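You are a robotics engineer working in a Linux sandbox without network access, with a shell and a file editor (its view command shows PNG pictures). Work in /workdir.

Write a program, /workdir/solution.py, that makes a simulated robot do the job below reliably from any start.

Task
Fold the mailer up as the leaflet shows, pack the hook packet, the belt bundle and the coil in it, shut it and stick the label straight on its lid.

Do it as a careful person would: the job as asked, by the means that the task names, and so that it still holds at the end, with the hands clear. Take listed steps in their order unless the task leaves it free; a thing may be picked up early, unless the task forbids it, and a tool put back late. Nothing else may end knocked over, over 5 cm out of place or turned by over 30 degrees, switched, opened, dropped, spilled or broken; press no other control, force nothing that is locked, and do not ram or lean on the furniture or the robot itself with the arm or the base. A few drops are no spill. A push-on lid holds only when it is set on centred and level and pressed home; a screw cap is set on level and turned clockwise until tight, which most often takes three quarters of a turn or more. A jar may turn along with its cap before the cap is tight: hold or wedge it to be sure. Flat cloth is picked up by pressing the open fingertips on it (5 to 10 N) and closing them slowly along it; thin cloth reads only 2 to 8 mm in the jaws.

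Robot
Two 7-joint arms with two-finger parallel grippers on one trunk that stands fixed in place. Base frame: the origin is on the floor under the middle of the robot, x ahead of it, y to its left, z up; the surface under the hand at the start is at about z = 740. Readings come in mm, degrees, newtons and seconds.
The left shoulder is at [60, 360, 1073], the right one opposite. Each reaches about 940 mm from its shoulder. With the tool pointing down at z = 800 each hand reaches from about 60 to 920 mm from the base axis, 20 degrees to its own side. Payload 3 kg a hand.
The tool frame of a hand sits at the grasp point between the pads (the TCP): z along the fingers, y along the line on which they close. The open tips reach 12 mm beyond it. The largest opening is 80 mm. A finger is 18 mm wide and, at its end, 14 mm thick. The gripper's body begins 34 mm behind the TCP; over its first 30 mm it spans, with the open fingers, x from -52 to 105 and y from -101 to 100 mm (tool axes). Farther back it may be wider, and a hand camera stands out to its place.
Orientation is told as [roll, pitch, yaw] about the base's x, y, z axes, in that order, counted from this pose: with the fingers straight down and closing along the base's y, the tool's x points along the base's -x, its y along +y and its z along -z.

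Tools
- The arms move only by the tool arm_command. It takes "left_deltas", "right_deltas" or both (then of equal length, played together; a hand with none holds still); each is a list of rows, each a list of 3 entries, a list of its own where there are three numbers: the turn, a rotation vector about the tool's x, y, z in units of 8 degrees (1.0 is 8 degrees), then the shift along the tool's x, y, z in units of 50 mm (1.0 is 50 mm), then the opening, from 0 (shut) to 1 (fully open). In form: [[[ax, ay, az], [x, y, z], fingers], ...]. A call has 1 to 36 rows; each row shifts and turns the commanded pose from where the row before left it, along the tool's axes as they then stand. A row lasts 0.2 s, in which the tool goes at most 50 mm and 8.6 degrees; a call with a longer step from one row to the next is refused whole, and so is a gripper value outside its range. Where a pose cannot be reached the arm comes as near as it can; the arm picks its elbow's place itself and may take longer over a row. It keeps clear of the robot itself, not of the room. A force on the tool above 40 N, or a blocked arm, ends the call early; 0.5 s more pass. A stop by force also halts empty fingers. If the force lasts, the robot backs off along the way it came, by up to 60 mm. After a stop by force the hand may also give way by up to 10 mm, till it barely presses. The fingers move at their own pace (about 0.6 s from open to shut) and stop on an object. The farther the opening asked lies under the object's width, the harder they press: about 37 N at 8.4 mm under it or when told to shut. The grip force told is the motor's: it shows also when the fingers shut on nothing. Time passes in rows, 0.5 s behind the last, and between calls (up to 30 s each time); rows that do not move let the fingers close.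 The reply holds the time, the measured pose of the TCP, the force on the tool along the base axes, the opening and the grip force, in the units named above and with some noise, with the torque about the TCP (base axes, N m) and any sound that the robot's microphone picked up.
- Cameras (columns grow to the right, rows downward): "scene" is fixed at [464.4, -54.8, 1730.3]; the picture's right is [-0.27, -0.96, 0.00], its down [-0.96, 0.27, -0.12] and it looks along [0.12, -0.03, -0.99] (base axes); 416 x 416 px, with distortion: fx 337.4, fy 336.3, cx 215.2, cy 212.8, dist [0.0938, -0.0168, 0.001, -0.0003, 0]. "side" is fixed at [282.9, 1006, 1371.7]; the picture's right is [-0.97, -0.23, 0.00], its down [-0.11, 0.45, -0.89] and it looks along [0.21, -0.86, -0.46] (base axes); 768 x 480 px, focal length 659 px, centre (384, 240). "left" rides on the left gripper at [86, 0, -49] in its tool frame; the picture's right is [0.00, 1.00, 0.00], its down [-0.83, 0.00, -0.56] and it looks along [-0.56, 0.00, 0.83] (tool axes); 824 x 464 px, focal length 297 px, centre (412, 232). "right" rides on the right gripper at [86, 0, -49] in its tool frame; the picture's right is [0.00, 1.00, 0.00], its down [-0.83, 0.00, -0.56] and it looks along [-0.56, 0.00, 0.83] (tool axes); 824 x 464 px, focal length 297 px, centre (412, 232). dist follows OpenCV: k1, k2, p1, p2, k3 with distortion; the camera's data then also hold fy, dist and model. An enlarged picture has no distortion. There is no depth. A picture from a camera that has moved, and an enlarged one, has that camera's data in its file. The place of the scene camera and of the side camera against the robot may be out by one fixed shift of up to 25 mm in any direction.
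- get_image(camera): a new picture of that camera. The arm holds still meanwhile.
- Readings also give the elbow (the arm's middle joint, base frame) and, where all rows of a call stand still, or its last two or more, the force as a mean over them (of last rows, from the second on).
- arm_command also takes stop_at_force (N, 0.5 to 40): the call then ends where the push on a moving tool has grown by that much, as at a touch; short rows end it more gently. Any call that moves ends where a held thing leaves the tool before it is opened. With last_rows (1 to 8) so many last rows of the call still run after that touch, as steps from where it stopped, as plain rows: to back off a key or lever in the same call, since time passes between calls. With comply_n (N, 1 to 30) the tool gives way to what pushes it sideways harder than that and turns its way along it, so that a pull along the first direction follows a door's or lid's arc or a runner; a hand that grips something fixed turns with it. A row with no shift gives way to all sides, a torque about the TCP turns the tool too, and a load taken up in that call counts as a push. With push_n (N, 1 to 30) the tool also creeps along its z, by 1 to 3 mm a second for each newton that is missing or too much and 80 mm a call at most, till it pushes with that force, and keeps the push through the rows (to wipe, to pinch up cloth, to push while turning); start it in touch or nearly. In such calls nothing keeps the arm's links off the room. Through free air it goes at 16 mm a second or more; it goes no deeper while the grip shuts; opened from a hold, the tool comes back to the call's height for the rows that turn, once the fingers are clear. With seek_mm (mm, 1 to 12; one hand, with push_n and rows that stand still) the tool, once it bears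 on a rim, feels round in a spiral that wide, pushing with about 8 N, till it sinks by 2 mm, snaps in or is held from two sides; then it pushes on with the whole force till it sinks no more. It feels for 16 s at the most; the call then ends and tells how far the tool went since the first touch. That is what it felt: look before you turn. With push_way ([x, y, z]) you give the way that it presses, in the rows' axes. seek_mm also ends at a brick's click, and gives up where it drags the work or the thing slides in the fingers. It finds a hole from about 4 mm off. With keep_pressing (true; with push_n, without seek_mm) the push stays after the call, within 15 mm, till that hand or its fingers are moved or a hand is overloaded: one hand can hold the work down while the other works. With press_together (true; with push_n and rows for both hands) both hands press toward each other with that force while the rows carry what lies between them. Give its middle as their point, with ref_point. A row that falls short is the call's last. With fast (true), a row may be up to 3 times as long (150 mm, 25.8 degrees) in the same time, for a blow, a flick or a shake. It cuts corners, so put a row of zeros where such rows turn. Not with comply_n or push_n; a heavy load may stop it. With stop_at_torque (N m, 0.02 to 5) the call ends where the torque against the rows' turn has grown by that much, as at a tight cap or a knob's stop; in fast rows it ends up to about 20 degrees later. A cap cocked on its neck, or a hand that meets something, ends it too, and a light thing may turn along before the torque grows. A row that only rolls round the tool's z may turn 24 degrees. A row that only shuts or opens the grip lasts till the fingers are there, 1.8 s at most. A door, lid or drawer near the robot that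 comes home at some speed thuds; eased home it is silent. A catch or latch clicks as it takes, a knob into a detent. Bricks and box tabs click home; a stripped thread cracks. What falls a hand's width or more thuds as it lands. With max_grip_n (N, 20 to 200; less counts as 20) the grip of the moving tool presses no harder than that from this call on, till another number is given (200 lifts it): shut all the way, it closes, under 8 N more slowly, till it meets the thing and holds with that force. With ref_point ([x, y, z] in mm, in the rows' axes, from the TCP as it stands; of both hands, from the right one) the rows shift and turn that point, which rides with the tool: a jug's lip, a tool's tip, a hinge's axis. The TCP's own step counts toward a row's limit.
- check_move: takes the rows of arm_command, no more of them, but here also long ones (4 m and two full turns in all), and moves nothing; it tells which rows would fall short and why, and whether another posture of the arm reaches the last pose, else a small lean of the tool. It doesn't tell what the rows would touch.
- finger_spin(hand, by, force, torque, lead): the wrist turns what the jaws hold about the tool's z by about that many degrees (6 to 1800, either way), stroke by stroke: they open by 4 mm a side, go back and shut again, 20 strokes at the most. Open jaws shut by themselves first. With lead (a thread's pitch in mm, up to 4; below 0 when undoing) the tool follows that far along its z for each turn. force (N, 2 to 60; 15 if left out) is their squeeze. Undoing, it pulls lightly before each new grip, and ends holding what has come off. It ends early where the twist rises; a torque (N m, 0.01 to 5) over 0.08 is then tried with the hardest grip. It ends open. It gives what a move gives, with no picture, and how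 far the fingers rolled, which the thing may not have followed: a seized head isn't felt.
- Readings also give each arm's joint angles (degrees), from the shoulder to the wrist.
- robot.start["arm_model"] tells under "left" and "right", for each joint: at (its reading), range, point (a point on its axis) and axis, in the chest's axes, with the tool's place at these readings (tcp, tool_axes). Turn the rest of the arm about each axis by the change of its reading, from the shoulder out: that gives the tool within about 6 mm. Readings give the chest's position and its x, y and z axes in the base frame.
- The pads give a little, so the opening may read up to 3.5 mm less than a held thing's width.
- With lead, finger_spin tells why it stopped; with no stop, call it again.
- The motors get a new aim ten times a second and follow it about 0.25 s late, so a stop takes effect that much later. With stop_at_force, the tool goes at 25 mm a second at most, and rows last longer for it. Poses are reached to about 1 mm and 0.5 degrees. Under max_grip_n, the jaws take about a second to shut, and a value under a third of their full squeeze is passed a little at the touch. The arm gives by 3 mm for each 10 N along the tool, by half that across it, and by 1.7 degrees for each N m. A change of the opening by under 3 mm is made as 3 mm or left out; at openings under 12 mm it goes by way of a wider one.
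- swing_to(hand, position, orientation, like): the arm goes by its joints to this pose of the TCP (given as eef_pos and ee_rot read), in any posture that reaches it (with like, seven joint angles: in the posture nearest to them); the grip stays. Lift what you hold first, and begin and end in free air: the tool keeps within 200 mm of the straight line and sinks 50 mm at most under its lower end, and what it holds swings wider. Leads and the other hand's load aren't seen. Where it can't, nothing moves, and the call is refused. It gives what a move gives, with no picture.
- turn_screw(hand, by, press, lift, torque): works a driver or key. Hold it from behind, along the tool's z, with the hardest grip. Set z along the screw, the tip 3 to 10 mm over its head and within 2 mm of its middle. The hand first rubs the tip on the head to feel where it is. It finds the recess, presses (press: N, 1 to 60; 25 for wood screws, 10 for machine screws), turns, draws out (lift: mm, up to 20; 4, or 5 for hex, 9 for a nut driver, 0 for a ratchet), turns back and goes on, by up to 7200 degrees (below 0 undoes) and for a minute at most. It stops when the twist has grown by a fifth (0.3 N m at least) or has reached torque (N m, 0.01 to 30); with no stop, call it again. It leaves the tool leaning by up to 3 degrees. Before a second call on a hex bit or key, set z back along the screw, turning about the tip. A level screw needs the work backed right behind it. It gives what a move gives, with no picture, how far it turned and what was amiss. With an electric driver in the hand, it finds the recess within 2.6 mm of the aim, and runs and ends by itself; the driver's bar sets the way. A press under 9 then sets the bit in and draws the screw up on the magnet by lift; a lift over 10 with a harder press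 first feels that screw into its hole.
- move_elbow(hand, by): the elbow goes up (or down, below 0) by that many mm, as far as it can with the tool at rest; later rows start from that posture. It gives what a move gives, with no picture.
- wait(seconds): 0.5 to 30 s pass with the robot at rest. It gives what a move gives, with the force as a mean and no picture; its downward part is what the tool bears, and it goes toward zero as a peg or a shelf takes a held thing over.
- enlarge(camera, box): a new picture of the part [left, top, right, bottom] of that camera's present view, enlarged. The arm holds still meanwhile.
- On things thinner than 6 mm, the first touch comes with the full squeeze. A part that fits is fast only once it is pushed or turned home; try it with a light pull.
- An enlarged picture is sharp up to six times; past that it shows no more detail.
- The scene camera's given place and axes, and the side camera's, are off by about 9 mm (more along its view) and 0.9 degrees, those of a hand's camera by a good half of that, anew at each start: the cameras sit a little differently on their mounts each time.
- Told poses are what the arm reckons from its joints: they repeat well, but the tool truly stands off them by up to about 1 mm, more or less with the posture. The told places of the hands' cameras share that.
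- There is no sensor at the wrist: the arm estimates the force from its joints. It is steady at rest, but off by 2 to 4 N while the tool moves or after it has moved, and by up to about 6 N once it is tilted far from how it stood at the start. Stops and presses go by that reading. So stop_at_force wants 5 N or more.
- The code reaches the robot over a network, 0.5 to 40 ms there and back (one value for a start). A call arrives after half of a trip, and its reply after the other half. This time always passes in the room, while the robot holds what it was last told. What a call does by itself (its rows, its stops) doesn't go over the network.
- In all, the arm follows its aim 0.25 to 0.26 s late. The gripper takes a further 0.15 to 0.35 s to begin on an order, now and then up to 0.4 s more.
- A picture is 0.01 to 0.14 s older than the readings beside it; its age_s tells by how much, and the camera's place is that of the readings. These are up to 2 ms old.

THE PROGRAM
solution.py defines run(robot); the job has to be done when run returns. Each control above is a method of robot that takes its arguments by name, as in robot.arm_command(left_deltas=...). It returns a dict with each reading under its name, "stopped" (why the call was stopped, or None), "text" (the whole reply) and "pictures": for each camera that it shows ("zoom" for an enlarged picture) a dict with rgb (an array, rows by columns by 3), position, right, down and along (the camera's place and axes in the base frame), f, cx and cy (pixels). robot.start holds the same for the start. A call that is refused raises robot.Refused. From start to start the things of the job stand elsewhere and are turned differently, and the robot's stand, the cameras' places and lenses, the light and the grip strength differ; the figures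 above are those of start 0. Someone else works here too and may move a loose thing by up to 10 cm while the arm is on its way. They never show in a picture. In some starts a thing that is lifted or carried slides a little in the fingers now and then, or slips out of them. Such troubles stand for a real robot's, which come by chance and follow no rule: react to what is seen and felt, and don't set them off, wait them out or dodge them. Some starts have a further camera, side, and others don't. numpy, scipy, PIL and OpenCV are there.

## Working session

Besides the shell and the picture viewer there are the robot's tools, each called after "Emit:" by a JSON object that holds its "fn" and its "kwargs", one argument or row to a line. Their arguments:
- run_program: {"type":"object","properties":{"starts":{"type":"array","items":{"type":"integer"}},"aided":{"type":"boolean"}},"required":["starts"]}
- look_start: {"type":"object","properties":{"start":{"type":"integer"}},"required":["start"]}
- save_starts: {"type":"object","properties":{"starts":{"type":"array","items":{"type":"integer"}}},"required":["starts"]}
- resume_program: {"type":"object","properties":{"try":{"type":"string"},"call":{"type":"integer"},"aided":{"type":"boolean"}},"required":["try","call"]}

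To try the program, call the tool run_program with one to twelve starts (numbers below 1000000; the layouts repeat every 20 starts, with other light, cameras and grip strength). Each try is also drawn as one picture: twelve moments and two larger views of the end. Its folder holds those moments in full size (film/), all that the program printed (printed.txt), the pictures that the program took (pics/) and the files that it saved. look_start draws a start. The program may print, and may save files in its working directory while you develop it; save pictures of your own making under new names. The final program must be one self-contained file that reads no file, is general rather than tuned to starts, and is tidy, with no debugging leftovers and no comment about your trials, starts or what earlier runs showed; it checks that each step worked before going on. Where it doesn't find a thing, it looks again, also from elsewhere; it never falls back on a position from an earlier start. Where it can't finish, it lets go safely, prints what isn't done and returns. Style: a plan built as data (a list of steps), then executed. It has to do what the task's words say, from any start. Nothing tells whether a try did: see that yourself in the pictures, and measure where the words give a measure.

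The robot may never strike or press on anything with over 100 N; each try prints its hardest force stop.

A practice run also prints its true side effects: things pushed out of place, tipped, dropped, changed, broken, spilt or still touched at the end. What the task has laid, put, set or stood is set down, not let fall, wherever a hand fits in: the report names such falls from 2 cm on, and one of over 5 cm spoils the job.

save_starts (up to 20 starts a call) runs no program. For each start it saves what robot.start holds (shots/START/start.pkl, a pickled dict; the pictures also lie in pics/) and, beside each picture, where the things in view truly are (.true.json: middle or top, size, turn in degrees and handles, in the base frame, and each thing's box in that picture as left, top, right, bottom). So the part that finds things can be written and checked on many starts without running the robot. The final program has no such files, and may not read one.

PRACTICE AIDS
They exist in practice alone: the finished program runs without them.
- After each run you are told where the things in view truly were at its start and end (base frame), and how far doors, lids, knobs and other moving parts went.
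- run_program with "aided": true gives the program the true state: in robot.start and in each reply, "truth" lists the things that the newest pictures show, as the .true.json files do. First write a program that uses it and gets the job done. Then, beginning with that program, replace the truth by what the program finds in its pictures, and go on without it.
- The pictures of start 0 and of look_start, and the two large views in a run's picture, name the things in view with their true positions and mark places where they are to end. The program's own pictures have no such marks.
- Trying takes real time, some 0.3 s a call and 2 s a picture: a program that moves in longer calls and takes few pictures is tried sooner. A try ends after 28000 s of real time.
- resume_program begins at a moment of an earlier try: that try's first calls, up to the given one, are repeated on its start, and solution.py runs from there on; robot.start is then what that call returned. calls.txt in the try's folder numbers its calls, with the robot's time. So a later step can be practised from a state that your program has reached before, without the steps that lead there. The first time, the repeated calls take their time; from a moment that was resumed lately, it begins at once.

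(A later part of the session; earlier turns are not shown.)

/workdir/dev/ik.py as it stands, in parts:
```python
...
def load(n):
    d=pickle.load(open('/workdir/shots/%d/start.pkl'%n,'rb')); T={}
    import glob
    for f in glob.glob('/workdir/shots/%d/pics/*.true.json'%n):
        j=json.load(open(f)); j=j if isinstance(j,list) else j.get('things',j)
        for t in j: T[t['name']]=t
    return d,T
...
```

```bash
cd /workdir; grep -- "-- saved" runs/076_start0/log.txt | awk '{printf "%s:%s/%s ",$3,$6,$8}'; echo; dev/L 076_start0 7 400 150 | grep -vE "^   J" | sed -E 's/>[0-9]+,-?[0-9]+,74[12] y-(89|90|91) t0//' | awk '/^== 9/{skip=1} /^== 12/{skip=0} !skip' | grep -vE "take:|leave:|views/look|visit" | head -120
```

```text
s0:12,/61 s1:39,/139 s2:48,/172 s3:63,/254 s4:96,/431 s5:121,/655 s6:144,/824 s7:175,/1003 s8:201,/1129 s9:215,/1183 s10:229,/1233 s11:242,/1280 s12:256,/1414 s13:270,/1499 s14:287,/1599 s15:304,/1728 
== 7 roll and lock the right wall
148 391.2 hold_front:1252/fold_side L[0,-1,1] w2.8 m2  fr=90
149 392.6 bear_down:305/hold_front L[-3,0,15] w2.8 m6  
150 400.3 nudge_back:1269/fold_side L[-2,-1,14] w2.8 m6 R[-2,1,0] w69.9 J[27,25,-13,126,82,54,39]  
151 401.1 nudge_back:1269/fold_side L[-2,0,15] w2.8 m6 R[-2,2,-1] w69.9 J[28,25,-13,125,82,53,39]  
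152 403.0 nudge_back:1270/fold_side L[-2,0,14] w2.8 m6 R[1,2,0] w70.2 J[29,18,-11,137,87,50,34] >479,30,743 y-90 t1 ba=92 Rw=9
153 406.9 nudge_back:1271/fold_side L[-1,1,11] w2.8 m5 R[-3,3,-1] w69.9 J[25,0,-14,149,74,52,41]  ba=89 li=-27 Rw=1
154 410.5 roll_side:1327/fold_side L[-2,0,12] w2.8 m5 R[-1,3,0] w69.9  
155 413.0 roll_side:1328/fold_side L[1,0,1] w2.8 J[52,14,-18,146,83,26,-133] >480,34,770 y-90 t12 fr=86 ba=87 Lo=9
156 414.3 roll_side:1329/fold_side R[-2,2,0] w69.9 >480,34,770 y-90 t12 
157 415.5 roll_side:1330/fold_side R[-1,-1,-1] w69.7 >480,36,769 y-90 t12 
158 418.1 roll_side:1331/fold_side L[0,3,1] w2.8 R[-1,0,1] w69.7  fr=90 Lo=1 Ro=22 Rt=14 Ri=13
159 419.4 bear_down:305/roll_side L[-2,3,12] w2.8 m4  
160 420.8 bear_down:305/roll_side L[-3,4,16] w2.8 m6  
161 426.9 roll_side:1333/fold_side L[-2,3,15] w2.8 m5 R[-1,1,1] w69.9  Rbe=90 Ro=90 Rt=97 Ri=17
162 430.4 fold_side:1365 L[-1,2,14] w2.8 m5 R[-2,6,2] w24.6 m3  Ri=63
163 431.6 fold_side:1367 L[0,-2,0] w2.8 m2  
164 434.4 fold_side:1370 R[1,3,4] w9.9 m3  Rfe=90 Rt=69 Ri=109
165 436.1 fold_side:1370 R[-2,-2,16] w9.4 m7  Rt=84 Ri=97 heard: click, click
166 437.9 fold_side:1370 R[-7,-4,28] w9.4 m12  Rt=89 Ri=92
167 440.5 fold_side:1370 R[-1,1,1] w20.5 m12  
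168 442.2 fold_side:1376 R[-1,1,-2] w79.8 m2  
169 443.7 fold_side:1377 R[0,1,0] w79.8  
172 450.6 views:855/look L[0,1,1] w80.0 R[-1,1,-1] w79.8  
173 451.5 views:855/look L[0,2,1] w80.0  
LOOK True [0.92] 2.2s at [479.3, 31.0, -89.8] off [-0.7, -0.0, 0.2] tilt 0 | fr 88/90 ba 88/? li -29/-28 Ro 90/90 Rt 90/88 Ri 90/91 | true fr=90 ba=88
== 8 roll and lock the left wall
180 463.1 hold_front:1252/fold_side R[-1,1,-1] w2.8 J[27,21,16,143,38,9,-86]  
181 464.4 bear_down:305/hold_front R[-4,2,12] w2.8 m5 J[27,21,15,142,38,9,-86]  
182 468.0 roll_side:1327/fold_side L[0,0,1] w69.9 R[-3,3,12] w2.8 m5 J[28,21,15,142,38,9,-86]  
183 470.5 roll_side:1328/fold_side R[-2,3,-1] w2.8 J[2,21,39,143,67,9,-118] >479,27,773 y-90 t12 
184 471.8 roll_side:1329/fold_side L[0,0,1] w69.9 >480,27,773 y-90 t12 
185 473.0 roll_side:1330/fold_side L[1,3,2] w69.7 m2 >479,25,773 y-90 t12 
186 475.5 roll_side:1331/fold_side L[1,3,1] w69.7 R[0,-2,-1] w2.8 J[27,21,16,143,38,9,-86]  Lo=24 Lt=13 Li=12
187 476.9 bear_down:305/roll_side R[-2,0,10] w2.8 m5 J[27,21,16,143,38,9,-86]  
188 482.2 roll_side:1333/fold_side L[1,0,3] w69.9 R[-4,-1,13] w2.8 m5 J[26,21,16,142,38,9,-86]  Lbe=90 Lo=90 Lt=99 Li=14
189 485.7 fold_side:1365 L[-2,-5,6] w24.6 m3 R[-2,2,11] w2.8 m5 J[26,21,16,142,38,9,-86]  Li=61
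190 486.9 fold_side:1367 R[0,5,-1] w2.8 J[26,21,16,142,38,9,-86]  Lfe=92
191 489.5 fold_side:1370 L[-1,-1,5] w11.0 m2  Lfe=90 Lt=69 Li=108
192 491.3 fold_side:1370 L[-2,2,15] w9.4 m6  Lt=84 Li=96 heard: click, click
193 493.0 fold_side:1370 L[-6,4,30] w9.4 m13  Lt=90 Li=91
194 495.9 fold_side:1370 L[1,0,0] w20.5 m13  
195 497.6 fold_side:1376 L[0,0,-1] w79.6  
196 499.2 fold_side:1377 L[0,0,-2] w79.6  
199 506.0 views:855/look L[1,1,0] w79.6 R[0,2,0] w80.0  
LOOK True [0.95] 1.9s at [479.3, 29.8, -89.6] off [-0.7, -0.2, 0.4] tilt 0 | fr 88/90 ba 89/? li -29/-28 Lo 90/90 Lt 90/89 Li 90/90 | true fr=90 ba=88
== 12 fold the left wing in
245 604.2 hold_front:1252/fold_wing R[0,2,0] w2.8 J[19,18,22,149,43,7,-93]  
246 605.5 bear_down:305/hold_front R[-4,1,16] w2.8 m5 J[21,17,20,149,45,8,-94]  
247 609.2 fold_wing:1411 L[0,0,2] w0.0 R[0,2,10] w2.8 m5 J[21,17,20,149,45,7,-94]  
248 615.4 fold_wing:1412 L[2,2,1] w17.0 J[21,29,-8,123,88,76,-121] R[-2,0,12] w2.8 m5 J[21,18,20,149,45,7,-94]  li=-24 Lw=159
249 621.9 wait:324/fold_wing R[-1,1,11] w2.8 J[21,18,21,149,45,7,-94]  
250 623.2 fold_wing:1415 L[1,0,2] w49.9 J[22,28,-8,124,88,76,-121] R[-2,1,15] w2.8 m5 J[21,18,20,149,45,7,-94]  li=-28 Lw=132
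251 627.4 fold_wing:1416 L[2,-1,-1] w69.9 R[-3,0,13] w2.8 m5 J[21,18,21,149,45,7,-94]  Lw=94
254 633.2 views:855/look L[0,-1,-1] w80.0 R[-1,3,0] w80.0  
LOOK True [0.97] 2.2s at [459.6, -9.7, -89.4] off [-0.4, -0.7, 0.6] tilt 0 | fr 88/90 ba 91/90 li -30/-29 Lw 92/94 | true fr=90 ba=90 li=-29 Lw=94 Lfe
== 13 fold the right wing in
259 644.1 hold_side:1389/fold_wing L[1,2,-1] w9.2 J[-76,-43,116,153,-39,-20,94]  
260 645.5 bear_down:305/hold_side L[1,2,16] w9.2 m6 J[-76,-43,116,153,-39,-21,94]  
261 649.3 fold_wing:1411 L[4,0,11] w9.2 m6 J[-76,-44,116,153,-39,-21,94] R[-1,2,-1] w0.0  Lt=93 Li=88
262 655.4 fold_wing:1412 L[0,2,17] w9.4 m6 J[-76,-44,116,153,-38,-21,94] R[-3,0,0] w17.0 J[-9,30,22,124,76,65,-119]  li=-23 Rw=158
263 662.0 wait:324/fold_wing L[0,3,15] w9.4 J[-76,-44,116,153,-38,-21,94]  
264 663.3 fold_wing:1415 L[-4,3,18] w9.4 m5 J[-76,-44,116,153,-38,-21,94] R[-4,1,0] w50.1 J[-9,30,22,125,77,65,-119]  Lt=95 Li=86 
265 667.6 fold_wing:1416 L[3,2,12] w9.4 m5 J[-76,-44,116,153,-38,-21,94] R[-1,2,0] w70.2  Rw=93
268 675.2 views:855/look L[1,1,-1] w80.0 R[0,0,-1] w80.0  
LOOK True [0.94] 1.6s at [459.6, -11.1, -89.5] off [-1.4, -1.1, 0.5] tilt 0 | li -26/-24 Rw 93/93 | true fr=90 ba=90 li=-24 Lw=94 Lfe=90 Lbe=90 Lo=90 
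== 14 fold the tuck flap
273 685.5 hold_side:1389/fold_flap L[0,0,-2] w9.2 J[-76,-42,117,154,-33,-20,88]  
274 686.9 bear_down:305/hold_side L[2,0,12] w9.2 m6 J[-76,-42,117,154,-32,-20,88]  
275 688.4 fold_flap:1427 L[-2,2,21] w9.2 m6 J[-76,-42,117,154,-32,-20,88] R[0,2,0] w69.9  
278 698.2 fold_flap:1430 L[1,1,17] w9.2 m6 J[-76,-43,118,154,-32,-21,88] R[-1,2,3] w2.5 J[39,12,-5,134,-118,30,54]  li=-42 fl=98
279 701.7 wait:324/fold_flap L[0,2,17] w9.2 J[-76,-43,118,154,-32,-21,88]  
280 703.6 fold_flap:1432 L[-1,2,18] w9.2 m6 J[-76,-43,118,154,-32,-21,88] R[0,3,3] w2.5  li=-38 fl=58
285 714.2 views:855/look L[0,0,-1] w80.0 R[-2,2,-1] w80.0  
LOOK True [0.91] 1.5s at [459.7, -11.1, -89.5] off [-1.3, -1.1, 0.5] tilt 0 | li -28/-27 fl 52/49 | true fr=90 ba=90 li=-27 fl=49 Lw=94 Lfe=90 Lbe=90 
== 15 shut the lid
290 724.8 hold_side:1389/shut_lid L[0,1,-3] w9.2 J[-77,-41,119,154,-29,-20,84]  
291 726.1 bear_down:305/hold_side L[-2,3,24] w9.2 m6 J[-77,-41,119,154,-28,-20,84]  
292 729.1 shut_lid:1450 L[3,2,15] w9.2 m6 J[-77,-41,119,154,-28,-20,84] R[-1,1,-1] w55.0  
293 733.4 shut_lid:1451 L[-1,4,19] w9.2 m6 J[-77,-41,119,154,-28,-20,84] R[0,0,4] w38.2  li=4 fl=118
296 739.5 shut_lid:1454 L[0,-1,-1] w40.2  
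297 745.1 shut_lid:1456 R[-2,1,2] w38.4 J[63,14,-24,142,-104,17,51]  li=64 fl=113
298 747.2 shut_lid:1457 R[2,2,2] w77.7 >458,-12,741 y-92 t0 fl=106
299 750.2 shut_lid:1458 R[-4,0,7] w77.3 m3 >457,-12,741 y-92 t0 li=92 fl=88
300 760.7 wait:324/shut_lid R[-3,0,7] w77.5 >457,-12,741 y-92 t0 
301 762.0 shut_lid:1460 R[0,0,0] w77.5 >457,-12,741 y-92 t0 
302 765.2 views:855/look L[1,0,1] w80.0 R[-1,0,-1] w77.5 >457,-12,741 y-92 t0 
LOOK True [0.92] 1.9s at [456.5, -13.2, -91.7] off [-0.5, -1.2, 0.3] tilt 0 | li 86/92 fl 75/88 | true fr=89 ba=91 li=92 fl=88 Lw=94 Lfe=90 Lbe=90 Lo=
== 16 stick the label on
305 769.5 views:855/peel_label R[0,1,-1] w77.5 m2 >457,-12,741 y-92 t0 
307 773.0 peel_label:1478/stick_label R[-1,1,1] w77.5 >457,-12,741 y-92 t0 
308 780.1 peel_label:1479/stick_label R[-1,1,0] w0.0 J[12,19,-9,138,12,11,-98] >457,-12,741 y-92 t0 
309 783.5 peel_label:1481/stick_label R[-1,0,0] w0.0 >457,-12,741 y-92 t0 
312 786.6 lay_label:1491/stick_label R[-1,2,0] w0.0 J[37,2,7,144,-91,30,37] >457,-12,741 y-92 t0 
313 793.0 lay_label:1492/stick_label R[-1,2,-1] w0.0 >457,-12,741 y-92 t0 
314 795.1 lay_label:1494/stick_label R[0,1,0] w24.2 m2 >457,-12,741 y-92 t0 
315 797.2 lay_label:1495/stick_label R[-2,1,6] w23.7 m3 >457,-12,741 y-92 t0 
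316 801.8 lay_label:1496/stick_label R[2,2,5] w64.4 m3 >463,-13,741 y-92 t0 
317 802.9 lay_label:1497/stick_label R[-1,0,0] w64.4 m2 >463,-13,741 y-92 t0 
318 803.9 lay_label:1497/stick_label R[0,0,0] w64.4 m2 >463,-13,741 y-92 t0 
319 804.8 lay_label:1497/stick_label R[0,-1,-1] w64.4 >463,-13,741 y-92 t0 
320 809.9 lay_label:1500/stick_label R[0,1,0] w20.5 >463,-13,741 y-92 t0 
321 812.5 lay_label:1500/stick_label R[-1,2,-1] w20.5 >463,-13,741 y-92 t0 
322 815.0 lay_label:1500/stick_label R[0,2,-1] w20.5 >463,-13,741 y-92 t0 
323 817.5 lay_label:1500/stick_label R[-2,1,0] w20.5 >463,-13,741 y-92 t0 
324 819.1 lay_label:1501/stick_label R[0,1,-1] w79.4 >463,-13,741 y-92 t0 
325 822.8 views:855/stick_label R[2,1,-2] w79.4 >463,-13,741 y-92 t0 
!! None
327 825.4 views:855/look L[0,0,-1] w80.0 R[-1,1,0] w79.4 >463,-13,741 y-92 t0 
LOOK True [0.91] 1.1s at [462.6, -14.0, -92.0] off [-0.4, -1.0, -0.0] tilt 0 |  | true fr=89 ba=91 li=92 fl=88 Lw=94 Lfe=90 Lbe=90 Lo=90 Lt=93 Li=86 R
330 828.9 views:855/peel_label R[0,1,0] w79.4 >463,-13,741 y-92 t0 
332 832.2 peel_label:1478/stick_label R[-1,2,-1] w79.4 >463,-13,741 y-92 t0 
333 839.4 peel_label:1479/stick_label R[0,1,0] w0.0 J[0,20,1,136,0,11,-90] >463,-13,741 y-92 t0 
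334 842.7 peel_label:1481/stick_label R[-1,0,-1] w0.0 >463,-13,741 y-92 t0 
337 845.8 lay_label:1491/stick_label R[-1,1,0] w0.0 J[26,2,18,143,-91,30,37] >463,-13,741 y-92 t0 
338 852.2 lay_label:1492/stick_label R[-1,1,0] w0.0 >463,-13,741 y-92 t0 
339 854.3 lay_label:1494/stick_label R[0,1,0] w23.9 >463,-13,741 y-92 t0 
340 856.5 lay_label:1495/stick_label R[-1,0,5] w23.7 m3 >463,-13,741 y-92 t0 
341 861.0 lay_label:1496/stick_label R[2,-1,3] w64.4 m3 >470,-14,742 y-93 t0 
342 862.1 lay_label:1497/stick_label R[0,2,0] w64.2 >470,-14,741 y-93 t0 
```

View /workdir/runs/076_start0/film.png

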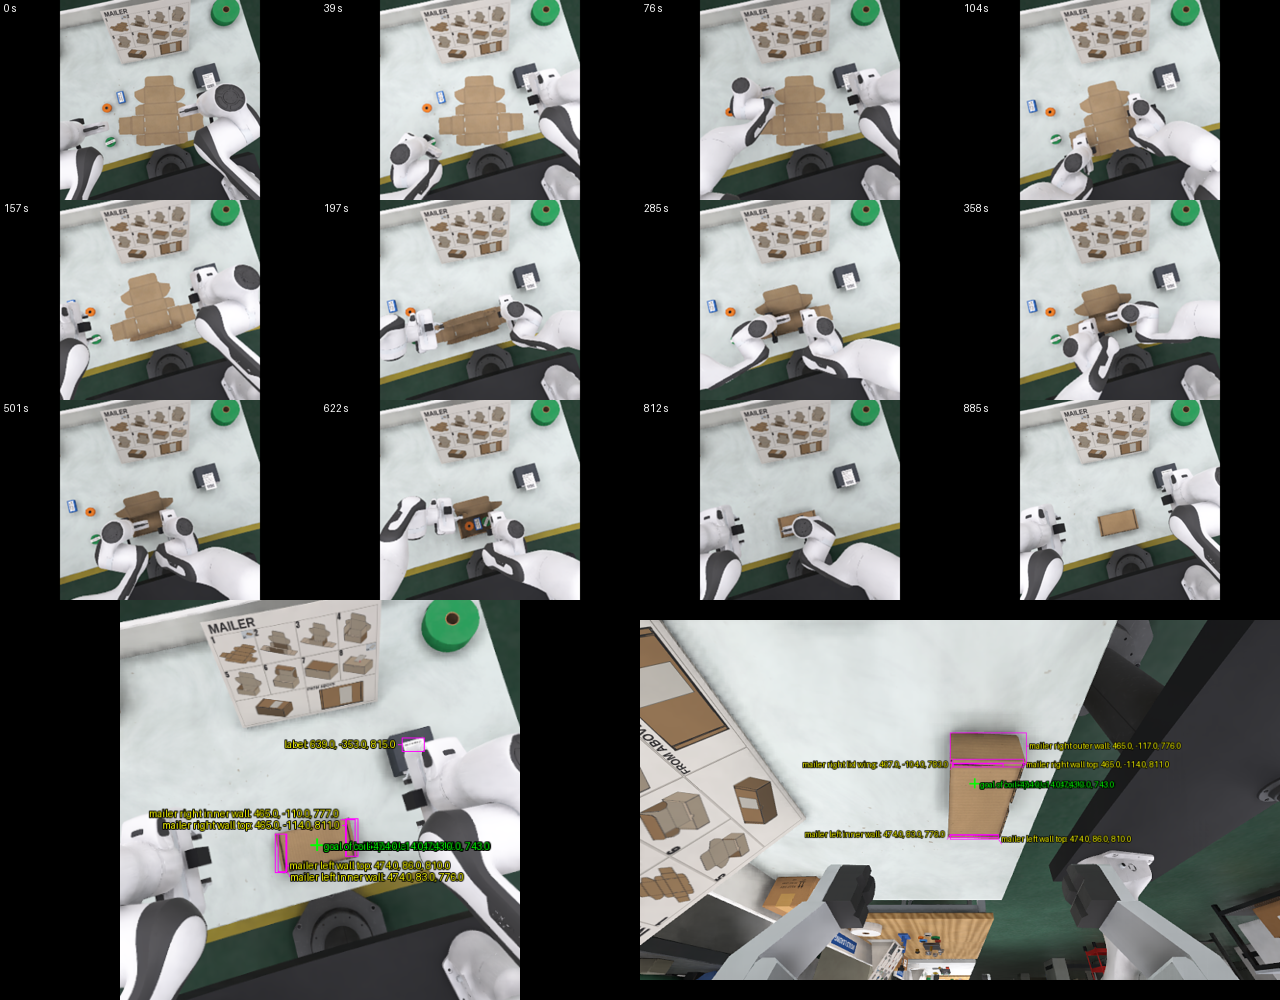

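```bash
cd /workdir; ls runs/076_start0/pics | grep png | tail -14 | tr '\n' ' '; cat dev/tile.py; cat dev/e6.py; python3 - <<'E'
import pickle
f=open('/workdir/runs/076_start0/moves.pkl','rb')
while True:
    try: d=pickle.load(f)
    except EOFError: break
    if 304<d['n']<313 or 329<d['n']<337:
        t=d['truth']; print(d['n'],d['where'],d['reply']['right_eef_pos'],[(k,t[k]['centre'],t[k]['yaw'],t[k].get('tilt')) for k in t if 'label' in k])
E
```

```text
350_left.png 351_right.png 354_right.png 358_right.png 359_left.png 375_right.png 377_left.png 378_right.png 380_right.png 384_right.png 385_left.png 401_right.png 403_left.png 404_right.png import sys,glob,numpy as np
from PIL import Image
# tile.py cols width names... (names inside the newest run, or paths)
import os
run=os.environ.get('RUN') or sorted(glob.glob('/workdir/runs/*'),key=os.path.getmtime)[-1]
cols=int(sys.argv[1]); w=int(sys.argv[2]); fs=[]
for n in sys.argv[3:]:
    fs+= sorted(glob.glob(n)) if n.startswith('/') else sorted(glob.glob(f'{run}/{n}.png'))
from PIL import ImageDraw
ims=[]
for f in fs:
    i=Image.open(f).convert('RGB'); i=i.resize((w,int(i.height*w/i.width)),Image.LANCZOS); ImageDraw.Draw(i).text((3,3),os.path.basename(f)[:-4],fill=(255,0,0)); ims.append(i)
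rows=[ims[i:i+cols] for i in range(0,len(ims),cols)]
H=[max(i.height for i in r) for r in rows]
o=Image.new('RGB',(cols*w,sum(H)))
for k,r in enumerate(rows):
    for j,i in enumerate(r): o.paste(i,(j*w,sum(H[:k])))
o.save('/workdir/dev/t.png'); print(run,len(fs),o.size)
def lab(a,tag):
    t=truth(a).get('label'); m=truth(a).get('mailer'); print('%.1f'%a.last['time'],tag,a.read(R,'contact_force').round(1).tolist(),a.width(R),t and [t['centre'],t['yaw'],t['tilt'],t['foot_top_z']],m and m['centre'][:2],extra(a) or '')
def rear(T,v,z,lean,gap,rows=2,u=0,up=0):
    ax=tool(0,lean,-90)
    return T.way((u,v,z),ax,gap,at=(0,-np.sign(ax[1,1])*gap/2,TIP-up),rows=rows)
def peel(a,T,lean=22):
    P=lambda *q,**k: rear(T,*q,**k)
    a.travel({R:[P(-70,100,lean,40,up=14),P(-54,0,lean,40,up=14)]}); joints(a); lab(a,'before')
    arc=lambda t,r=22.5: (-21.4-r*np.cos(np.radians(t)),r*np.sin(np.radians(t)))
    a.work({R:[P(*arc(t),lean,40,up=14) for t in (0,20,40)]}); lab(a,'lifting'); zoom(a,'side','b',T.point((0,-20,0)),60)
    a.work({R:[P(*arc(60),lean,40,up=14),P(-28,25,lean,40,up=14)]}); lab(a,'lifted'); zoom(a,'side','c',T.point((0,-20,0)),60)
    a.work({R:[P(-28,25,lean,g,up=14) for g in (30,20,10,0)]+[Way(rows=3)]}); lab(a,'pinched'); zoom(a,'side','d',T.point((0,-20,0)),60)
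    a.work({R:[P(-15,45,lean,0,up=14,rows=4),P(-5,70,lean,0,up=14,rows=4),P(-10,130,lean,0,up=14,rows=6)]}); lab(a,'peeled'); zoom(a,'side','e',T.point((0,0,80)),70)
def lay(a,F,free=76):
    P=lambda d,h,gap=0,rows=3: rear(F,46.5-d*free/78,72+h,45,gap,rows,u=20)
    a.travel({R:[P(53,110)]}); joints(a); lab(a,'over'); zoom(a,'side','f',F.point((20,0,140)),70)
    for q in [(53,60),(57,53),(62,47),(66,40),(70,29),(72.6,20),(74.8,12)]:
        a.work({R:[P(*q)]}); lab(a,q)
        if q[1] in (40,12): zoom(a,'side','g%d'%q[1],F.point((20,0,90)),60)
    a.work({R:[P(74.8,13,g,2) for g in (6,12,20)]+[Way(rows=3)]}); lab(a,'open'); zoom(a,'side','h',F.point((20,0,90)),60)
    a.work({R:[P(110,13,20,8)]}); lab(a,'back'); zoom(a,'side','i',F.point((20,0,90)),60)
    a.travel({R:[P(130,80,20)]}); lab(a,'away')
305 views:855/peel_label [617.1, -369.8, 932.5] [('label', [618.0, -351.0, 815.0], -90.0, 0), ('label feeder', [656.0, -352.0, 777.0], -90.0, 0)]
307 peel_label:1478/stick_label [602.9, -352.3, 870.8] [('label', [618.0, -351.0, 815.0], -90.0, 0), ('label feeder', [656.0, -352.0, 777.0], -90.0, 0)]
308 peel_label:1479/stick_label [593.1, -351.6, 838.2] [('label', [639.0, -353.0, 815.0], -90.0, 0), ('label feeder', [656.0, -352.0, 777.0], -90.0, 0)]
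309 peel_label:1481/stick_label [607.2, -351.8, 943.1] [('label', [639.0, -353.0, 815.0], -90.0, 0), ('label feeder', [656.0, -352.0, 777.0], -90.0, 0)]
312 lay_label:1491/stick_label [441.5, -33.5, 930.5] [('label', [639.0, -353.0, 815.0], -90.0, 0)]
330 views:855/peel_label [617.7, -370.1, 933.8] [('label', [639.0, -353.0, 815.0], -90.0, 0), ('label feeder', [656.0, -352.0, 777.0], -90.0, 0)]
332 peel_label:1478/stick_label [613.4, -353.1, 871.6] [('label', [639.0, -353.0, 815.0], -90.0, 0), ('label feeder', [656.0, -352.0, 777.0], -90.0, 0)]
333 peel_label:1479/stick_label [604.8, -353.2, 838.9] [('label', [639.0, -353.0, 815.0], -90.0, 0), ('label feeder', [656.0, -352.0, 777.0], -90.0, 0)]
334 peel_label:1481/stick_label [618.4, -352.9, 943.5] [('label', [639.0, -353.0, 815.0], -90.0, 0), ('label feeder', [656.0, -352.0, 777.0], -90.0, 0)]
```

```bash
cd /workdir; F='s/>[0-9]+,-?[0-9]+,74[12] y-(89|90|91) t0//; s/ J\[[^]]*\]//g'; for s in 2 11; do dev/L 076_start$s 7 100 200 | sed -E "$F" | grep -E "fold_side:|LOOK|!!|==|gather|nudge_back:1271" | head -27 | cut -c1-170; done; dev/L 076_start8 9 100 200 | sed -E "$F" | cut -c1-150 | grep -v "^   J" | head -70
```

```text
== 7 roll and lock the right wall
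152 413.6 nudge_back:1271/fold_side L[-2,-2,19] w2.7 m5 R[-1,1,-2] w70.0  ba=91 li=-28 Rw=1
162 437.1 fold_side:1365 L[-3,1,16] w2.7 m5 R[1,5,2] w24.7 m2  ba=86 Rfe=89 Rt=98 Ri=64
163 438.2 fold_side:1367 L[2,-3,-2] w2.7 m2  
164 440.7 fold_side:1370 R[0,1,4] w9.4  Rt=77 Ri=103
165 442.5 fold_side:1370 R[-4,-4,20] w9.4 m8  Rt=81 Ri=99 heard: click, click
166 444.2 fold_side:1370 R[-7,-7,29] w9.4 m13  Rt=85 Ri=95
167 446.9 fold_side:1370 R[-1,0,1] w20.4 m13  ba=88
168 448.7 fold_side:1376 R[0,0,0] w80.1  Rt=88 Ri=92
169 450.3 fold_side:1377 R[0,1,0] w80.1  
LOOK True [0.93] 1.9s at [478.5, 169.3, -89.7] off [-1.5, -1.7, 0.3] tilt 0 | fr 88/? ba 87/? li -29/-30 Ro 89/90 Rt 90/88 Ri 90/92 | true fr=90 ba=88 li=-30 Lw=4 Lfe=95 
== 8 roll and lock the left wall
189 494.8 fold_side:1365 L[-1,0,0] w23.1 m3  Lfe=94 Li=61 stopped in row 14 (left hand): the held thing left the tool
190 496.6 fold_side:1365 L[0,0,7] w23.1 m3 R[-1,2,8] w2.7 m6  
191 497.8 fold_side:1367 L[0,-1,6] w23.1 m3 R[1,4,-2] w2.7  
192 499.9 fold_side:1370 L[0,-2,3] w17.7 m2  Lfe=90 Lt=83 Li=84
193 501.7 fold_side:1370 L[-7,2,35] w14.8 m13  Lt=74 Li=97
194 502.6 fold_side:1370 L[1,3,6] w11.6 m20  Lt=69 Li=107 stopped in row 2 (left hand): the force on the tool passed its limit at 43 N (the readings are from after the st
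195 504.7 fold_side:1370 L[-2,2,5] w9.4 m13 R[-1,-2,2] w2.7  Lt=92 Li=89 heard: click, click stopped in row 8 (left hand): the force on the tool passed its limit at 41 N 
196 506.3 fold_side:1370 L[-1,1,5] w9.4 m13 R[0,1,0] w2.7   stopped in row 4 (left hand): the force on the tool passed its limit at 42 N (the readings are from after the 
!! Trouble at 'roll and lock the left wall': stopped in row 4 (left hand): the force on the tool passed its limit at 42 N (the readings are from after the stop)
LOOK True [0.95] 2.4s at [479.8, 169.4, -90.1] off [-1.2, -1.6, -0.1] tilt 0 | fr 88/? ba 89/? li -30/-30 Lo 90/90 Lt 48/91 Li 71/89 | true fr=90 ba=89 li=-30 Lw=4 Lfe=90
209 536.0 gather_side:1343/fold_side L[1,2,-1] w70.4 R[-2,1,12] w2.7 m5  
210 540.8 gather_side:1344/fold_side L[1,1,0] w55.4 R[-2,1,11] w2.7 m5  
211 544.4 fold_side:1365 L[0,1,0] w24.5 R[-2,-1,13] w2.7 m5  
212 545.5 fold_side:1367 R[-1,-1,1] w2.7  
213 547.7 fold_side:1370 L[1,5,0] w9.4 m2  
== 7 roll and lock the right wall
157 409.1 nudge_back:1271/fold_side L[0,1,17] w2.9 m5 R[1,-1,-1] w69.6  fr=90 ba=92 li=-29 Rw=1
166 431.6 fold_side:1365 L[-1,2,18] w2.9 m5 R[1,3,5] w24.4 m4  Rfe=93 Ri=61
167 432.8 fold_side:1367 L[2,-2,-2] w2.9  
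168 434.7 fold_side:1370 R[0,-1,3] w9.3 m2  Rfe=90 Rt=69 Ri=111
169 436.4 fold_side:1370 R[-3,-7,19] w9.3 m10  Rt=82 Ri=98 heard: click, click
170 438.1 fold_side:1370 R[-3,-8,28] w9.3 m13  Rt=84 Ri=96
171 441.2 fold_side:1370 R[0,-1,2] w20.3 m13  
172 442.9 fold_side:1376 R[0,0,0] w79.8 m2  Ri=94
173 444.4 fold_side:1377 R[1,0,0] w79.8  
LOOK True [0.9] 2.0s at [480.3, 189.8, -90.1] off [-0.7, -1.2, -0.1] tilt 0 | fr 88/? ba 88/? li -31/-30 Ro 90/90 Rt 90/85 Ri 90/94 | true fr=90 ba=88 li=-30 Lw=3 Lfe=95 
== 8 roll and lock the left wall
194 489.6 fold_side:1365 L[0,-2,0] w23.2 m3  Lfe=93 Li=61 stopped in row 15 (left hand): the held thing left the tool
195 490.9 fold_side:1365 L[-1,-2,8] w23.2 m3 R[-2,1,10] w2.6 m5  
196 492.1 fold_side:1367 L[-1,-3,7] w23.2 m3 R[0,4,0] w2.6  
197 494.5 fold_side:1370 L[0,2,8] w9.0 m3  Lfe=90 Lt=72 Li=108
198 496.8 fold_side:1370 L[0,3,21] w9.3 m6  Lt=86 Li=94 heard: click, click
199 498.6 fold_side:1370 L[-1,1,3] w9.3 m13  Lt=90 Li=90 stopped in row 6 (left hand): 40N
200 500.1 fold_side:1370 L[-1,0,3] w9.3 m13 R[0,-2,1] w2.6   stopped in row 4 (left hand): the force on the tool passed its limit at 42 N (the readings are from after the
201 501.7 fold_side:1370 L[0,1,5] w9.3 m13 R[1,-1,0] w2.6   stopped in row 4 (left hand): the force on the tool passed its limit at 42 N (the readings are from after the 
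!! Trouble at 'roll and lock the left wall': stopped in row 4 (left hand): the force on the tool passed its limit at 42 N (the readings are from after the stop)
LOOK True [0.91] 2.2s at [480.8, 189.2, -90.1] off [-0.2, -1.8, -0.1] tilt 0 | fr 88/? ba 90/? li -32/-31 Lo 91/90 Lt 43/90 Li 70/89 | true fr=90 ba=89 li=-31 Lw=4 Lfe=90
214 531.3 gather_side:1343/fold_side L[0,1,0] w70.5 R[-1,-1,12] w2.9 m5  
215 536.0 gather_side:1344/fold_side L[-1,1,1] w55.4 R[-1,-2,12] w2.9 m5  
216 539.6 fold_side:1365 L[0,0,1] w24.4 R[-1,-2,12] w2.9 m5  
217 540.7 fold_side:1367 R[1,-1,2] w2.9  
218 542.6 fold_side:1370 L[0,2,0] w9.3  
== 9 pack the belt bundle
208 558.6 pick:1093/pack L[0,-1,2] w80.0   hardest press of base, trunk or arm so far: 35 N
210 560.0 pick:1097/pack L[0,-1,2] w76.0   hardest press of base, trunk or arm so far: 35 N
211 564.3 pick:1098/pack L[-1,-2,0] w50.6   hardest press of base, trunk or arm so far: 35 N
212 566.5 pack:1119 L[0,-2,0] w50.6   hardest press of base, trunk or arm so far: 35 N
213 570.0 pack:1121 L[0,-1,2] w50.6   hardest press of base, trunk or arm so far: 35 N
214 573.4 pack:1122 L[0,0,1] w60.7   hardest press of base, trunk or arm so far: 35 N
215 575.7 pack:1124 L[0,-1,1] w57.8   hardest press of base, trunk or arm so far: 35 N
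216 578.3 pack:1126 L[0,-2,1] w79.8   hardest press of base, trunk or arm so far: 35 N
218 582.4 views:855/look L[0,-2,3] w79.8 R[0,-1,1] w79.8   hardest press of base, trunk or arm so far: 35 N
219 583.8 views:855/look L[-1,-2,2] w79.8   hardest press of base, trunk or arm so far: 35 N
LOOK True [0.67] 1.1s at [480.5, -5.6, -89.9] off [-0.5, -1.6, 0.1] tilt 0 |  | true fr=90 ba=89 li=-30 fl=28 Lw=4 Lfe=90 Lbe=90 Lo=90 Lt=88 Li=92 Rfe
   belt bundle [480.0, -58.0, 751.0] -164.0 0 believed [480. -58. 743.]
== 10 pack the coil
222 588.3 pick:1093/pack L[0,-3,2] w79.8   hardest press of base, trunk or arm so far: 35 N
224 590.2 pick:1097/pack L[-1,-1,2] w73.7   hardest press of base, trunk or arm so far: 35 N
225 594.6 pick:1098/pack L[0,0,2] w48.3   hardest press of base, trunk or arm so far: 35 N
226 597.0 pack:1119 L[0,-1,1] w48.3   hardest press of base, trunk or arm so far: 35 N
227 600.4 pack:1121 L[-1,-1,1] w48.3   hardest press of base, trunk or arm so far: 35 N
228 603.8 pack:1122 L[0,-1,2] w58.4   hardest press of base, trunk or arm so far: 35 N
229 605.9 pack:1124 L[1,0,0] w56.5   hardest press of base, trunk or arm so far: 35 N
230 608.6 pack:1126 L[-1,0,2] w80.0   hardest press of base, trunk or arm so far: 35 N
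232 612.7 views:855/look L[-1,-1,2] w80.0 R[-1,-2,-1] w79.8   hardest press of base, trunk or arm so far: 35 N
233 613.9 views:855/look L[-1,-1,2] w80.0   hardest press of base, trunk or arm so far: 35 N
LOOK True [0.68] 0.8s at [480.6, -4.9, -89.9] off [-0.4, -0.9, 0.1] tilt 0 |  | true fr=90 ba=89 li=-30 fl=28 Lw=4 Lfe=90 Lbe=90 Lo=90 Lt=88 Li=92 Rfe
236 618.3 pick:1093/pack L[1,1,3] w80.0   hardest press of base, trunk or arm so far: 35 N
238 621.2 views:855/search_item L[0,-2,2] w80.0   hardest press of base, trunk or arm so far: 35 N
240 625.2 views:855/search_item L[0,-2,2] w80.0   hardest press of base, trunk or arm so far: 35 N
242 629.0 pick:1093/pack L[0,-1,2] w80.0  li=-34 hardest press of base, trunk or arm so far: 35 N
244 632.1 views:855/search_item L[-1,-1,1] w80.0   hardest press of base, trunk or arm so far: 35 N
246 635.7 pick:1093/pack L[0,-1,1] w80.0 m2   hardest press of base, trunk or arm so far: 35 N
247 636.6 pick:1093/pack L[0,0,1] w80.0   hardest press of base, trunk or arm so far: 35 N
249 639.6 views:855/search_item L[-1,0,2] w80.0   hardest press of base, trunk or arm so far: 35 N
251 643.2 pick:1093/pack L[-1,-1,2] w80.0 m2   hardest press of base, trunk or arm so far: 35 N
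252 644.1 pick:1093/pack L[-1,0,2] w80.0 m2   hardest press of base, trunk or arm so far: 35 N
253 645.1 pick:1093/pack L[-2,0,2] w80.0   hardest press of base, trunk or arm so far: 35 N
255 648.0 views:855/search_item L[0,-1,1] w80.0   hardest press of base, trunk or arm so far: 35 N
!! Trouble at 'pack the coil': the coil does not stay where it is seen
257 650.3 views:855/look L[0,-1,1] w80.0 R[-1,-1,-1] w79.8   hardest press of base, trunk or arm so far: 35 N
LOOK False [0.57, 0.58] 1.8s at [480.6, -4.9, -89.9] off [-1.4, -2.9, 0.1] tilt 0 |  | true fr=90 ba=89 li=-35 fl=28 Lw=4 Lfe=90 Lbe=90 Lo=90 Lt=88 Li
  pose from truth
260 655.6 pick:1093/pack L[-1,-1,2] w80.0   hardest press of base, trunk or arm so far: 35 N
262 658.5 views:855/search_item L[1,-1,1] w80.0   hardest press of base, trunk or arm so far: 35 N
264 662.1 pick:1093/pack L[0,-1,2] w80.0   hardest press of base, trunk or arm so far: 35 N
266 665.0 views:855/search_item L[0,-2,2] w80.0   hardest press of base, trunk or arm so far: 35 N
268 668.6 pick:1093/pack L[0,0,3] w80.0   hardest press of base, trunk or arm so far: 35 N
270 671.6 views:855/search_item L[0,0,1] w80.0   hardest press of base, trunk or arm so far: 35 N
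272 675.2 pick:1093/pack L[0,-2,2] w80.0   hardest press of base, trunk or arm so far: 35 N
274 678.1 views:855/search_item L[-1,-2,2] w80.0   hardest press of base, trunk or arm so far: 35 N
!! Trouble at 'pack the coil': the coil does not stay where it is seen
276 680.5 views:855/look L[0,-1,2] w80.0 R[0,-2,-2] w79.8   hardest press of base, trunk or arm so far: 35 N
LOOK False [0.6, 0.6] 2.2s at [482.0, -2.0, -90.0] off [-2.0, -7.0, 1.0] tilt 0 |  | true fr=90 ba=89 li=-35 fl=28 Lw=4 Lfe=90 Lbe=90 Lo=90 Lt=88 Li=9
  pose from truth
279 686.2 pick:1093/pack L[-1,0,2] w80.0   hardest press of base, trunk or arm so far: 35 N
281 689.1 views:855/search_item L[0,-1,1] w80.0   hardest press of base, trunk or arm so far: 35 N
283 693.1 pick:1093/pack L[-11,-1,34] w79.6 m13  Lt=94 Li=86 hardest press of base, trunk or arm so far: 35 N
284 694.0 pick:1093/pack L[-10,-1,33] w79.6 m13   hardest press of base, trunk or arm so far: 35 N
285 694.9 pick:1093/pack L[0,-2,5] w79.8 m14   hardest press of base, trunk or arm so far: 35 N stopped in row 2 (left hand): the force on the tool pa
!! Trouble at 'pack the coil': stopped in row 2 (left hand): the force on the tool passed its limit at 49 N (the readings are from after the stop)
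286 696.2 let_go:895 L[0,-1,8] w80.0   hardest press of base, trunk or arm so far: 35 N
287 698.4 let_go:897 L[0,-2,1] w80.0 m3   hardest press of base, trunk or arm so far: 35 N
288 701.3 views:855/look L[0,-1,1] w80.0 m6 R[1,0,0] w79.8   hardest press of base, trunk or arm so far: 35 N
289 702.4 views:855/look L[1,-1,2] w80.0   hardest press of base, trunk or arm so far: 35 N
LOOK True [0.71] 1.0s at [486.1, 10.6, -90.4] off [0.1, -1.4, -0.4] tilt 0 |  | true fr=90 ba=89 li=-35 fl=28 Lw=4 Lfe=90 Lbe=90 Lo=90 Lt=93 Li=86 Rfe
!! GAVE UP at pack the coil : the check does not hold
```

```bash
cd /workdir; F='s/>[0-9]+,-?[0-9]+,74[12] y-(89|90|91) t0//'; dev/L 076_start8 0 400 260 | sed -E "$F" | grep -nE "fl=2|hardest" | head -3 | cut -c1-250; dev/L 076_start8 0 400 260 | sed -E "$F" | grep -B4 -m1 "hardest" | cut -c1-220;  dev/L 076_start8 0 400 260 | sed -E "$F" | grep -B3 -A1 -m1 "fl=2" | cut -c1-220; ls runs/076_start8/v | tr '\n' ' '; cat dev/vis.py dev/lv.py; RUN=/workdir/runs/076_start0 python3 dev/tile.py 2 640 354_right 358_right 380_right 384_right
```

```text
101:100 277.4 fold_back:1241 L[-3,3,6] w2.5 m6 J[20,30,-15,120,77,81,-118] R[2,2,26] w65.7 m11 J[-117,-33,146,140,57,21,-111] >477,7,745 y-89 t2 fl=28 Lbe=-35 Rbe=-35 Ro=2 the right forearm leant on something, up to 35 N hardest press of base, trunk 
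102:101 279.8 leave:320/fold_back L[-1,0,4] w29.6 m6 J[20,30,-15,120,77,81,-119] R[2,2,26] w65.7 m11 J[-117,-32,146,140,57,21,-111]  li=-30 Lw=4 hardest press of base, trunk or arm so far: 35 N
103:102 281.1 leave:321/fold_back L[-1,-2,5] w29.6 J[16,29,-18,118,72,85,-118] R[2,2,26] w65.7 m11 J[-117,-32,146,140,57,21,-111]   hardest press of base, trunk or arm so far: 35 N
 96 259.3 wait:324/fold_back L[4,1,18] w2.5 J[22,19,-12,144,96,67,-165] R[-3,1,28] w65.7 J[-117,-32,146,140,57,21,-112] >473,2,743 y-88 t1 Lbe=-35 Rbe=-35
 97 260.4 fold_back:1229 L[4,3,27] w2.5 m9 J[22,19,-12,146,98,66,-168] R[-2,1,28] w65.7 m10 J[-117,-32,146,140,57,21,-112] >473,2,744 y-88 t1 Lbe=-42 Rbe=-42 Ro=-4
 98 264.0 wait:324/fold_back L[3,1,14] w2.5 J[22,19,-12,145,98,66,-169] R[-4,1,28] w65.7 J[-117,-32,146,140,57,21,-112] >473,2,743 y-88 t1 Lbe=-60 Rbe=-60
 99 274.5 wait:324/fold_back L[3,0,12] w2.5 J[22,19,-12,145,98,66,-169] R[-4,1,28] w65.7 J[-117,-32,146,140,57,21,-112] >473,2,743 y-88 t1 Lbe=-62 Rbe=-62
100 277.4 fold_back:1241 L[-3,3,6] w2.5 m6 J[20,30,-15,120,77,81,-118] R[2,2,26] w65.7 m11 J[-117,-33,146,140,57,21,-111] >477,7,745 y-89 t2 fl=28 Lbe=-35 Rbe=-35 Ro=2 the right forearm leant on something, up to 35 N har
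 97 260.4 fold_back:1229 L[4,3,27] w2.5 m9 J[22,19,-12,146,98,66,-168] R[-2,1,28] w65.7 m10 J[-117,-32,146,140,57,21,-112] >473,2,744 y-88 t1 Lbe=-42 Rbe=-42 Ro=-4
 98 264.0 wait:324/fold_back L[3,1,14] w2.5 J[22,19,-12,145,98,66,-169] R[-4,1,28] w65.7 J[-117,-32,146,140,57,21,-112] >473,2,743 y-88 t1 Lbe=-60 Rbe=-60
 99 274.5 wait:324/fold_back L[3,0,12] w2.5 J[22,19,-12,145,98,66,-169] R[-4,1,28] w65.7 J[-117,-32,146,140,57,21,-112] >473,2,743 y-88 t1 Lbe=-62 Rbe=-62
100 277.4 fold_back:1241 L[-3,3,6] w2.5 m6 J[20,30,-15,120,77,81,-118] R[2,2,26] w65.7 m11 J[-117,-33,146,140,57,21,-111] >477,7,745 y-89 t2 fl=28 Lbe=-35 Rbe=-35 Ro=2 the right forearm leant on something, up to 35 N har
101 279.8 leave:320/fold_back L[-1,0,4] w29.6 m6 J[20,30,-15,120,77,81,-119] R[2,2,26] w65.7 m11 J[-117,-32,146,140,57,21,-111]  li=-30 Lw=4 hardest press of base, trunk or arm so far: 35 N
0002.pkl 0003.pkl 0005.pkl 0006.pkl 0008.pkl 0009.pkl 0011.pkl 0012.pkl 0014.pkl 0022.pkl 0030.pkl 0031.pkl 0033.pkl 0034.pkl 0044.pkl 0045.pkl 0047.pkl 0048.pkl 0057.pkl 0058.pkl 0073.pkl 0074.pkl 0107.pkl 0108.pkl 0129.pkl 0130.pkl 0152.pkl 0153.pkl 0181.pkl 0182.pkl 0206.pkl 0207.pkl 0209.pkl 0217.pkl 0220.pkl 0221.pkl 0223.pkl 0231.pkl 0234.pkl 0235.pkl 0237.pkl 0239.pkl 0241.pkl 0243.pkl 0245.pkl 0248.pkl 0250.pkl 0254.pkl 0256.pkl 0258.pkl 0259.pkl 0261.pkl 0263.pkl 0265.pkl 0267.pkl 0269.pkl 0271.pkl 0273.pkl 0275.pkl 0277.pkl 0278.pkl 0280.pkl 0282.pkl 0290.pkl 0291.pkl import pickle,glob,time
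from PIL import Image
class FA(Arms):
    def __init__(s): s.last={}
    def picture(s,camera,box=None): return s.pic
def loadview(E,f):
    d=pickle.load(open(f,'rb')); E.arms.last=d['last']; E.arms.pic=d['pic']; v=E.view(-1 if d['camera']=='left' else 1); v.truth=d['truth']; v.raw=d['pic']['rgb']; return v
def draw(v,body,slabs,im=None,k=2):
    im=cv2.resize(v.raw,None,fx=k,fy=k,interpolation=cv2.INTER_CUBIC) if im is None else im
    for p in silhouette(v,body,slabs)[1]: cv2.circle(im,tuple(np.round((p+.5)*k-.5).astype(int).tolist()),1,(255,0,255),-1)
    return im
def off(F,t,period=360): return np.round([*(F.origin[:2]-t['centre'][:2]),wrap(F.yaw-t['yaw'],period)],1).tolist() if F else None
def eyes_of(f):
    d=pickle.load(open(f,'rb')); E=Eyes(FA()); E.mount=d['state']['mount']; E.cast=d['state']['cast']; return E,d
def trueM(d,E):
    m=d['truth']['mailer']; return Mailer(level(*m['centre'][:2],m['yaw']),{})
def sheet(ims,cols,name='/workdir/dev/t.png',w=None):
    if w: ims=[cv2.resize(i,(w,int(i.shape[0]*w/i.shape[1])),interpolation=cv2.INTER_AREA) for i in ims]
    ims=ims+[0*ims[0]]*(-len(ims)%cols); Image.fromarray(np.vstack([np.hstack(ims[i:i+cols]) for i in range(0,len(ims),cols)])).save(name)Traceback (most recent call last):
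    fh = fp.fileno()
         ^^^^^^^^^
AttributeError: '_idat' object has no attribute 'fileno'

During handling of the above exception, another exception occurred:

Traceback (most recent call last):
  File "/workdir/dev/tile.py", line 18, in <module>
    o.save('/workdir/dev/t.png'); print(run,len(fs),o.size)
    ~~~~~~^^^^^^^^^^^^^^^^^^^^^^
ValueError: cannot write empty image
```

View /workdir/dev/t.png

```bash
cd /workdir; RUN=/workdir/runs/076_start0 python3 dev/tile.py 2 640 pics/354_right pics/358_right pics/380_right pics/384_right; cat dev/e7.py 2>/dev/null | head -40; grep -n "peel(" -r runs/070_start0/solution.py runs/069_start0/solution.py; grep -E "before|lift|pinched|peeled" runs/069_start0/printed.txt runs/070_start0/printed.txt | cut -c1-200
```

```text
/workdir/runs/076_start0 4 (1280, 720)
runs/070_start0/solution.py:359:def peel(a,T,lean=22):
runs/069_start0/solution.py:359:def peel(a,T,lean=22):
runs/069_start0/solution.py:378:    peel(a,T); lay(a,F)
runs/069_start0/printed.txt:570.7 before [-0.9, 0.9, 0.0] 39.6 [[618.0, -351.0, 815.0], -90.0, 0, [814.0, 816.0]] None 
runs/069_start0/printed.txt:572.4 lifting [-3.2, 1.0, 0.6] 39.8 [[620.0, -351.0, 825.0], -90.0, 0, [815.0, 834.0]] None 
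runs/069_start0/printed.txt:574.2 lifted [-1.5, 1.3, -0.2] 39.6 [[626.0, -352.0, 829.0], -90.0, 0, [815.0, 843.0]] None 
runs/069_start0/printed.txt:577.4 pinched [3.1, 0.9, -0.8] 0.2 [[627.0, -352.0, 829.0], -90.0, 0, [815.0, 843.0]] None 
runs/069_start0/printed.txt:581.2 peeled [0.0, 1.3, -0.6] 0.2 [[623.0, -351.0, 905.0], -90.0, 70, [863.0, 948.0]] None 
```

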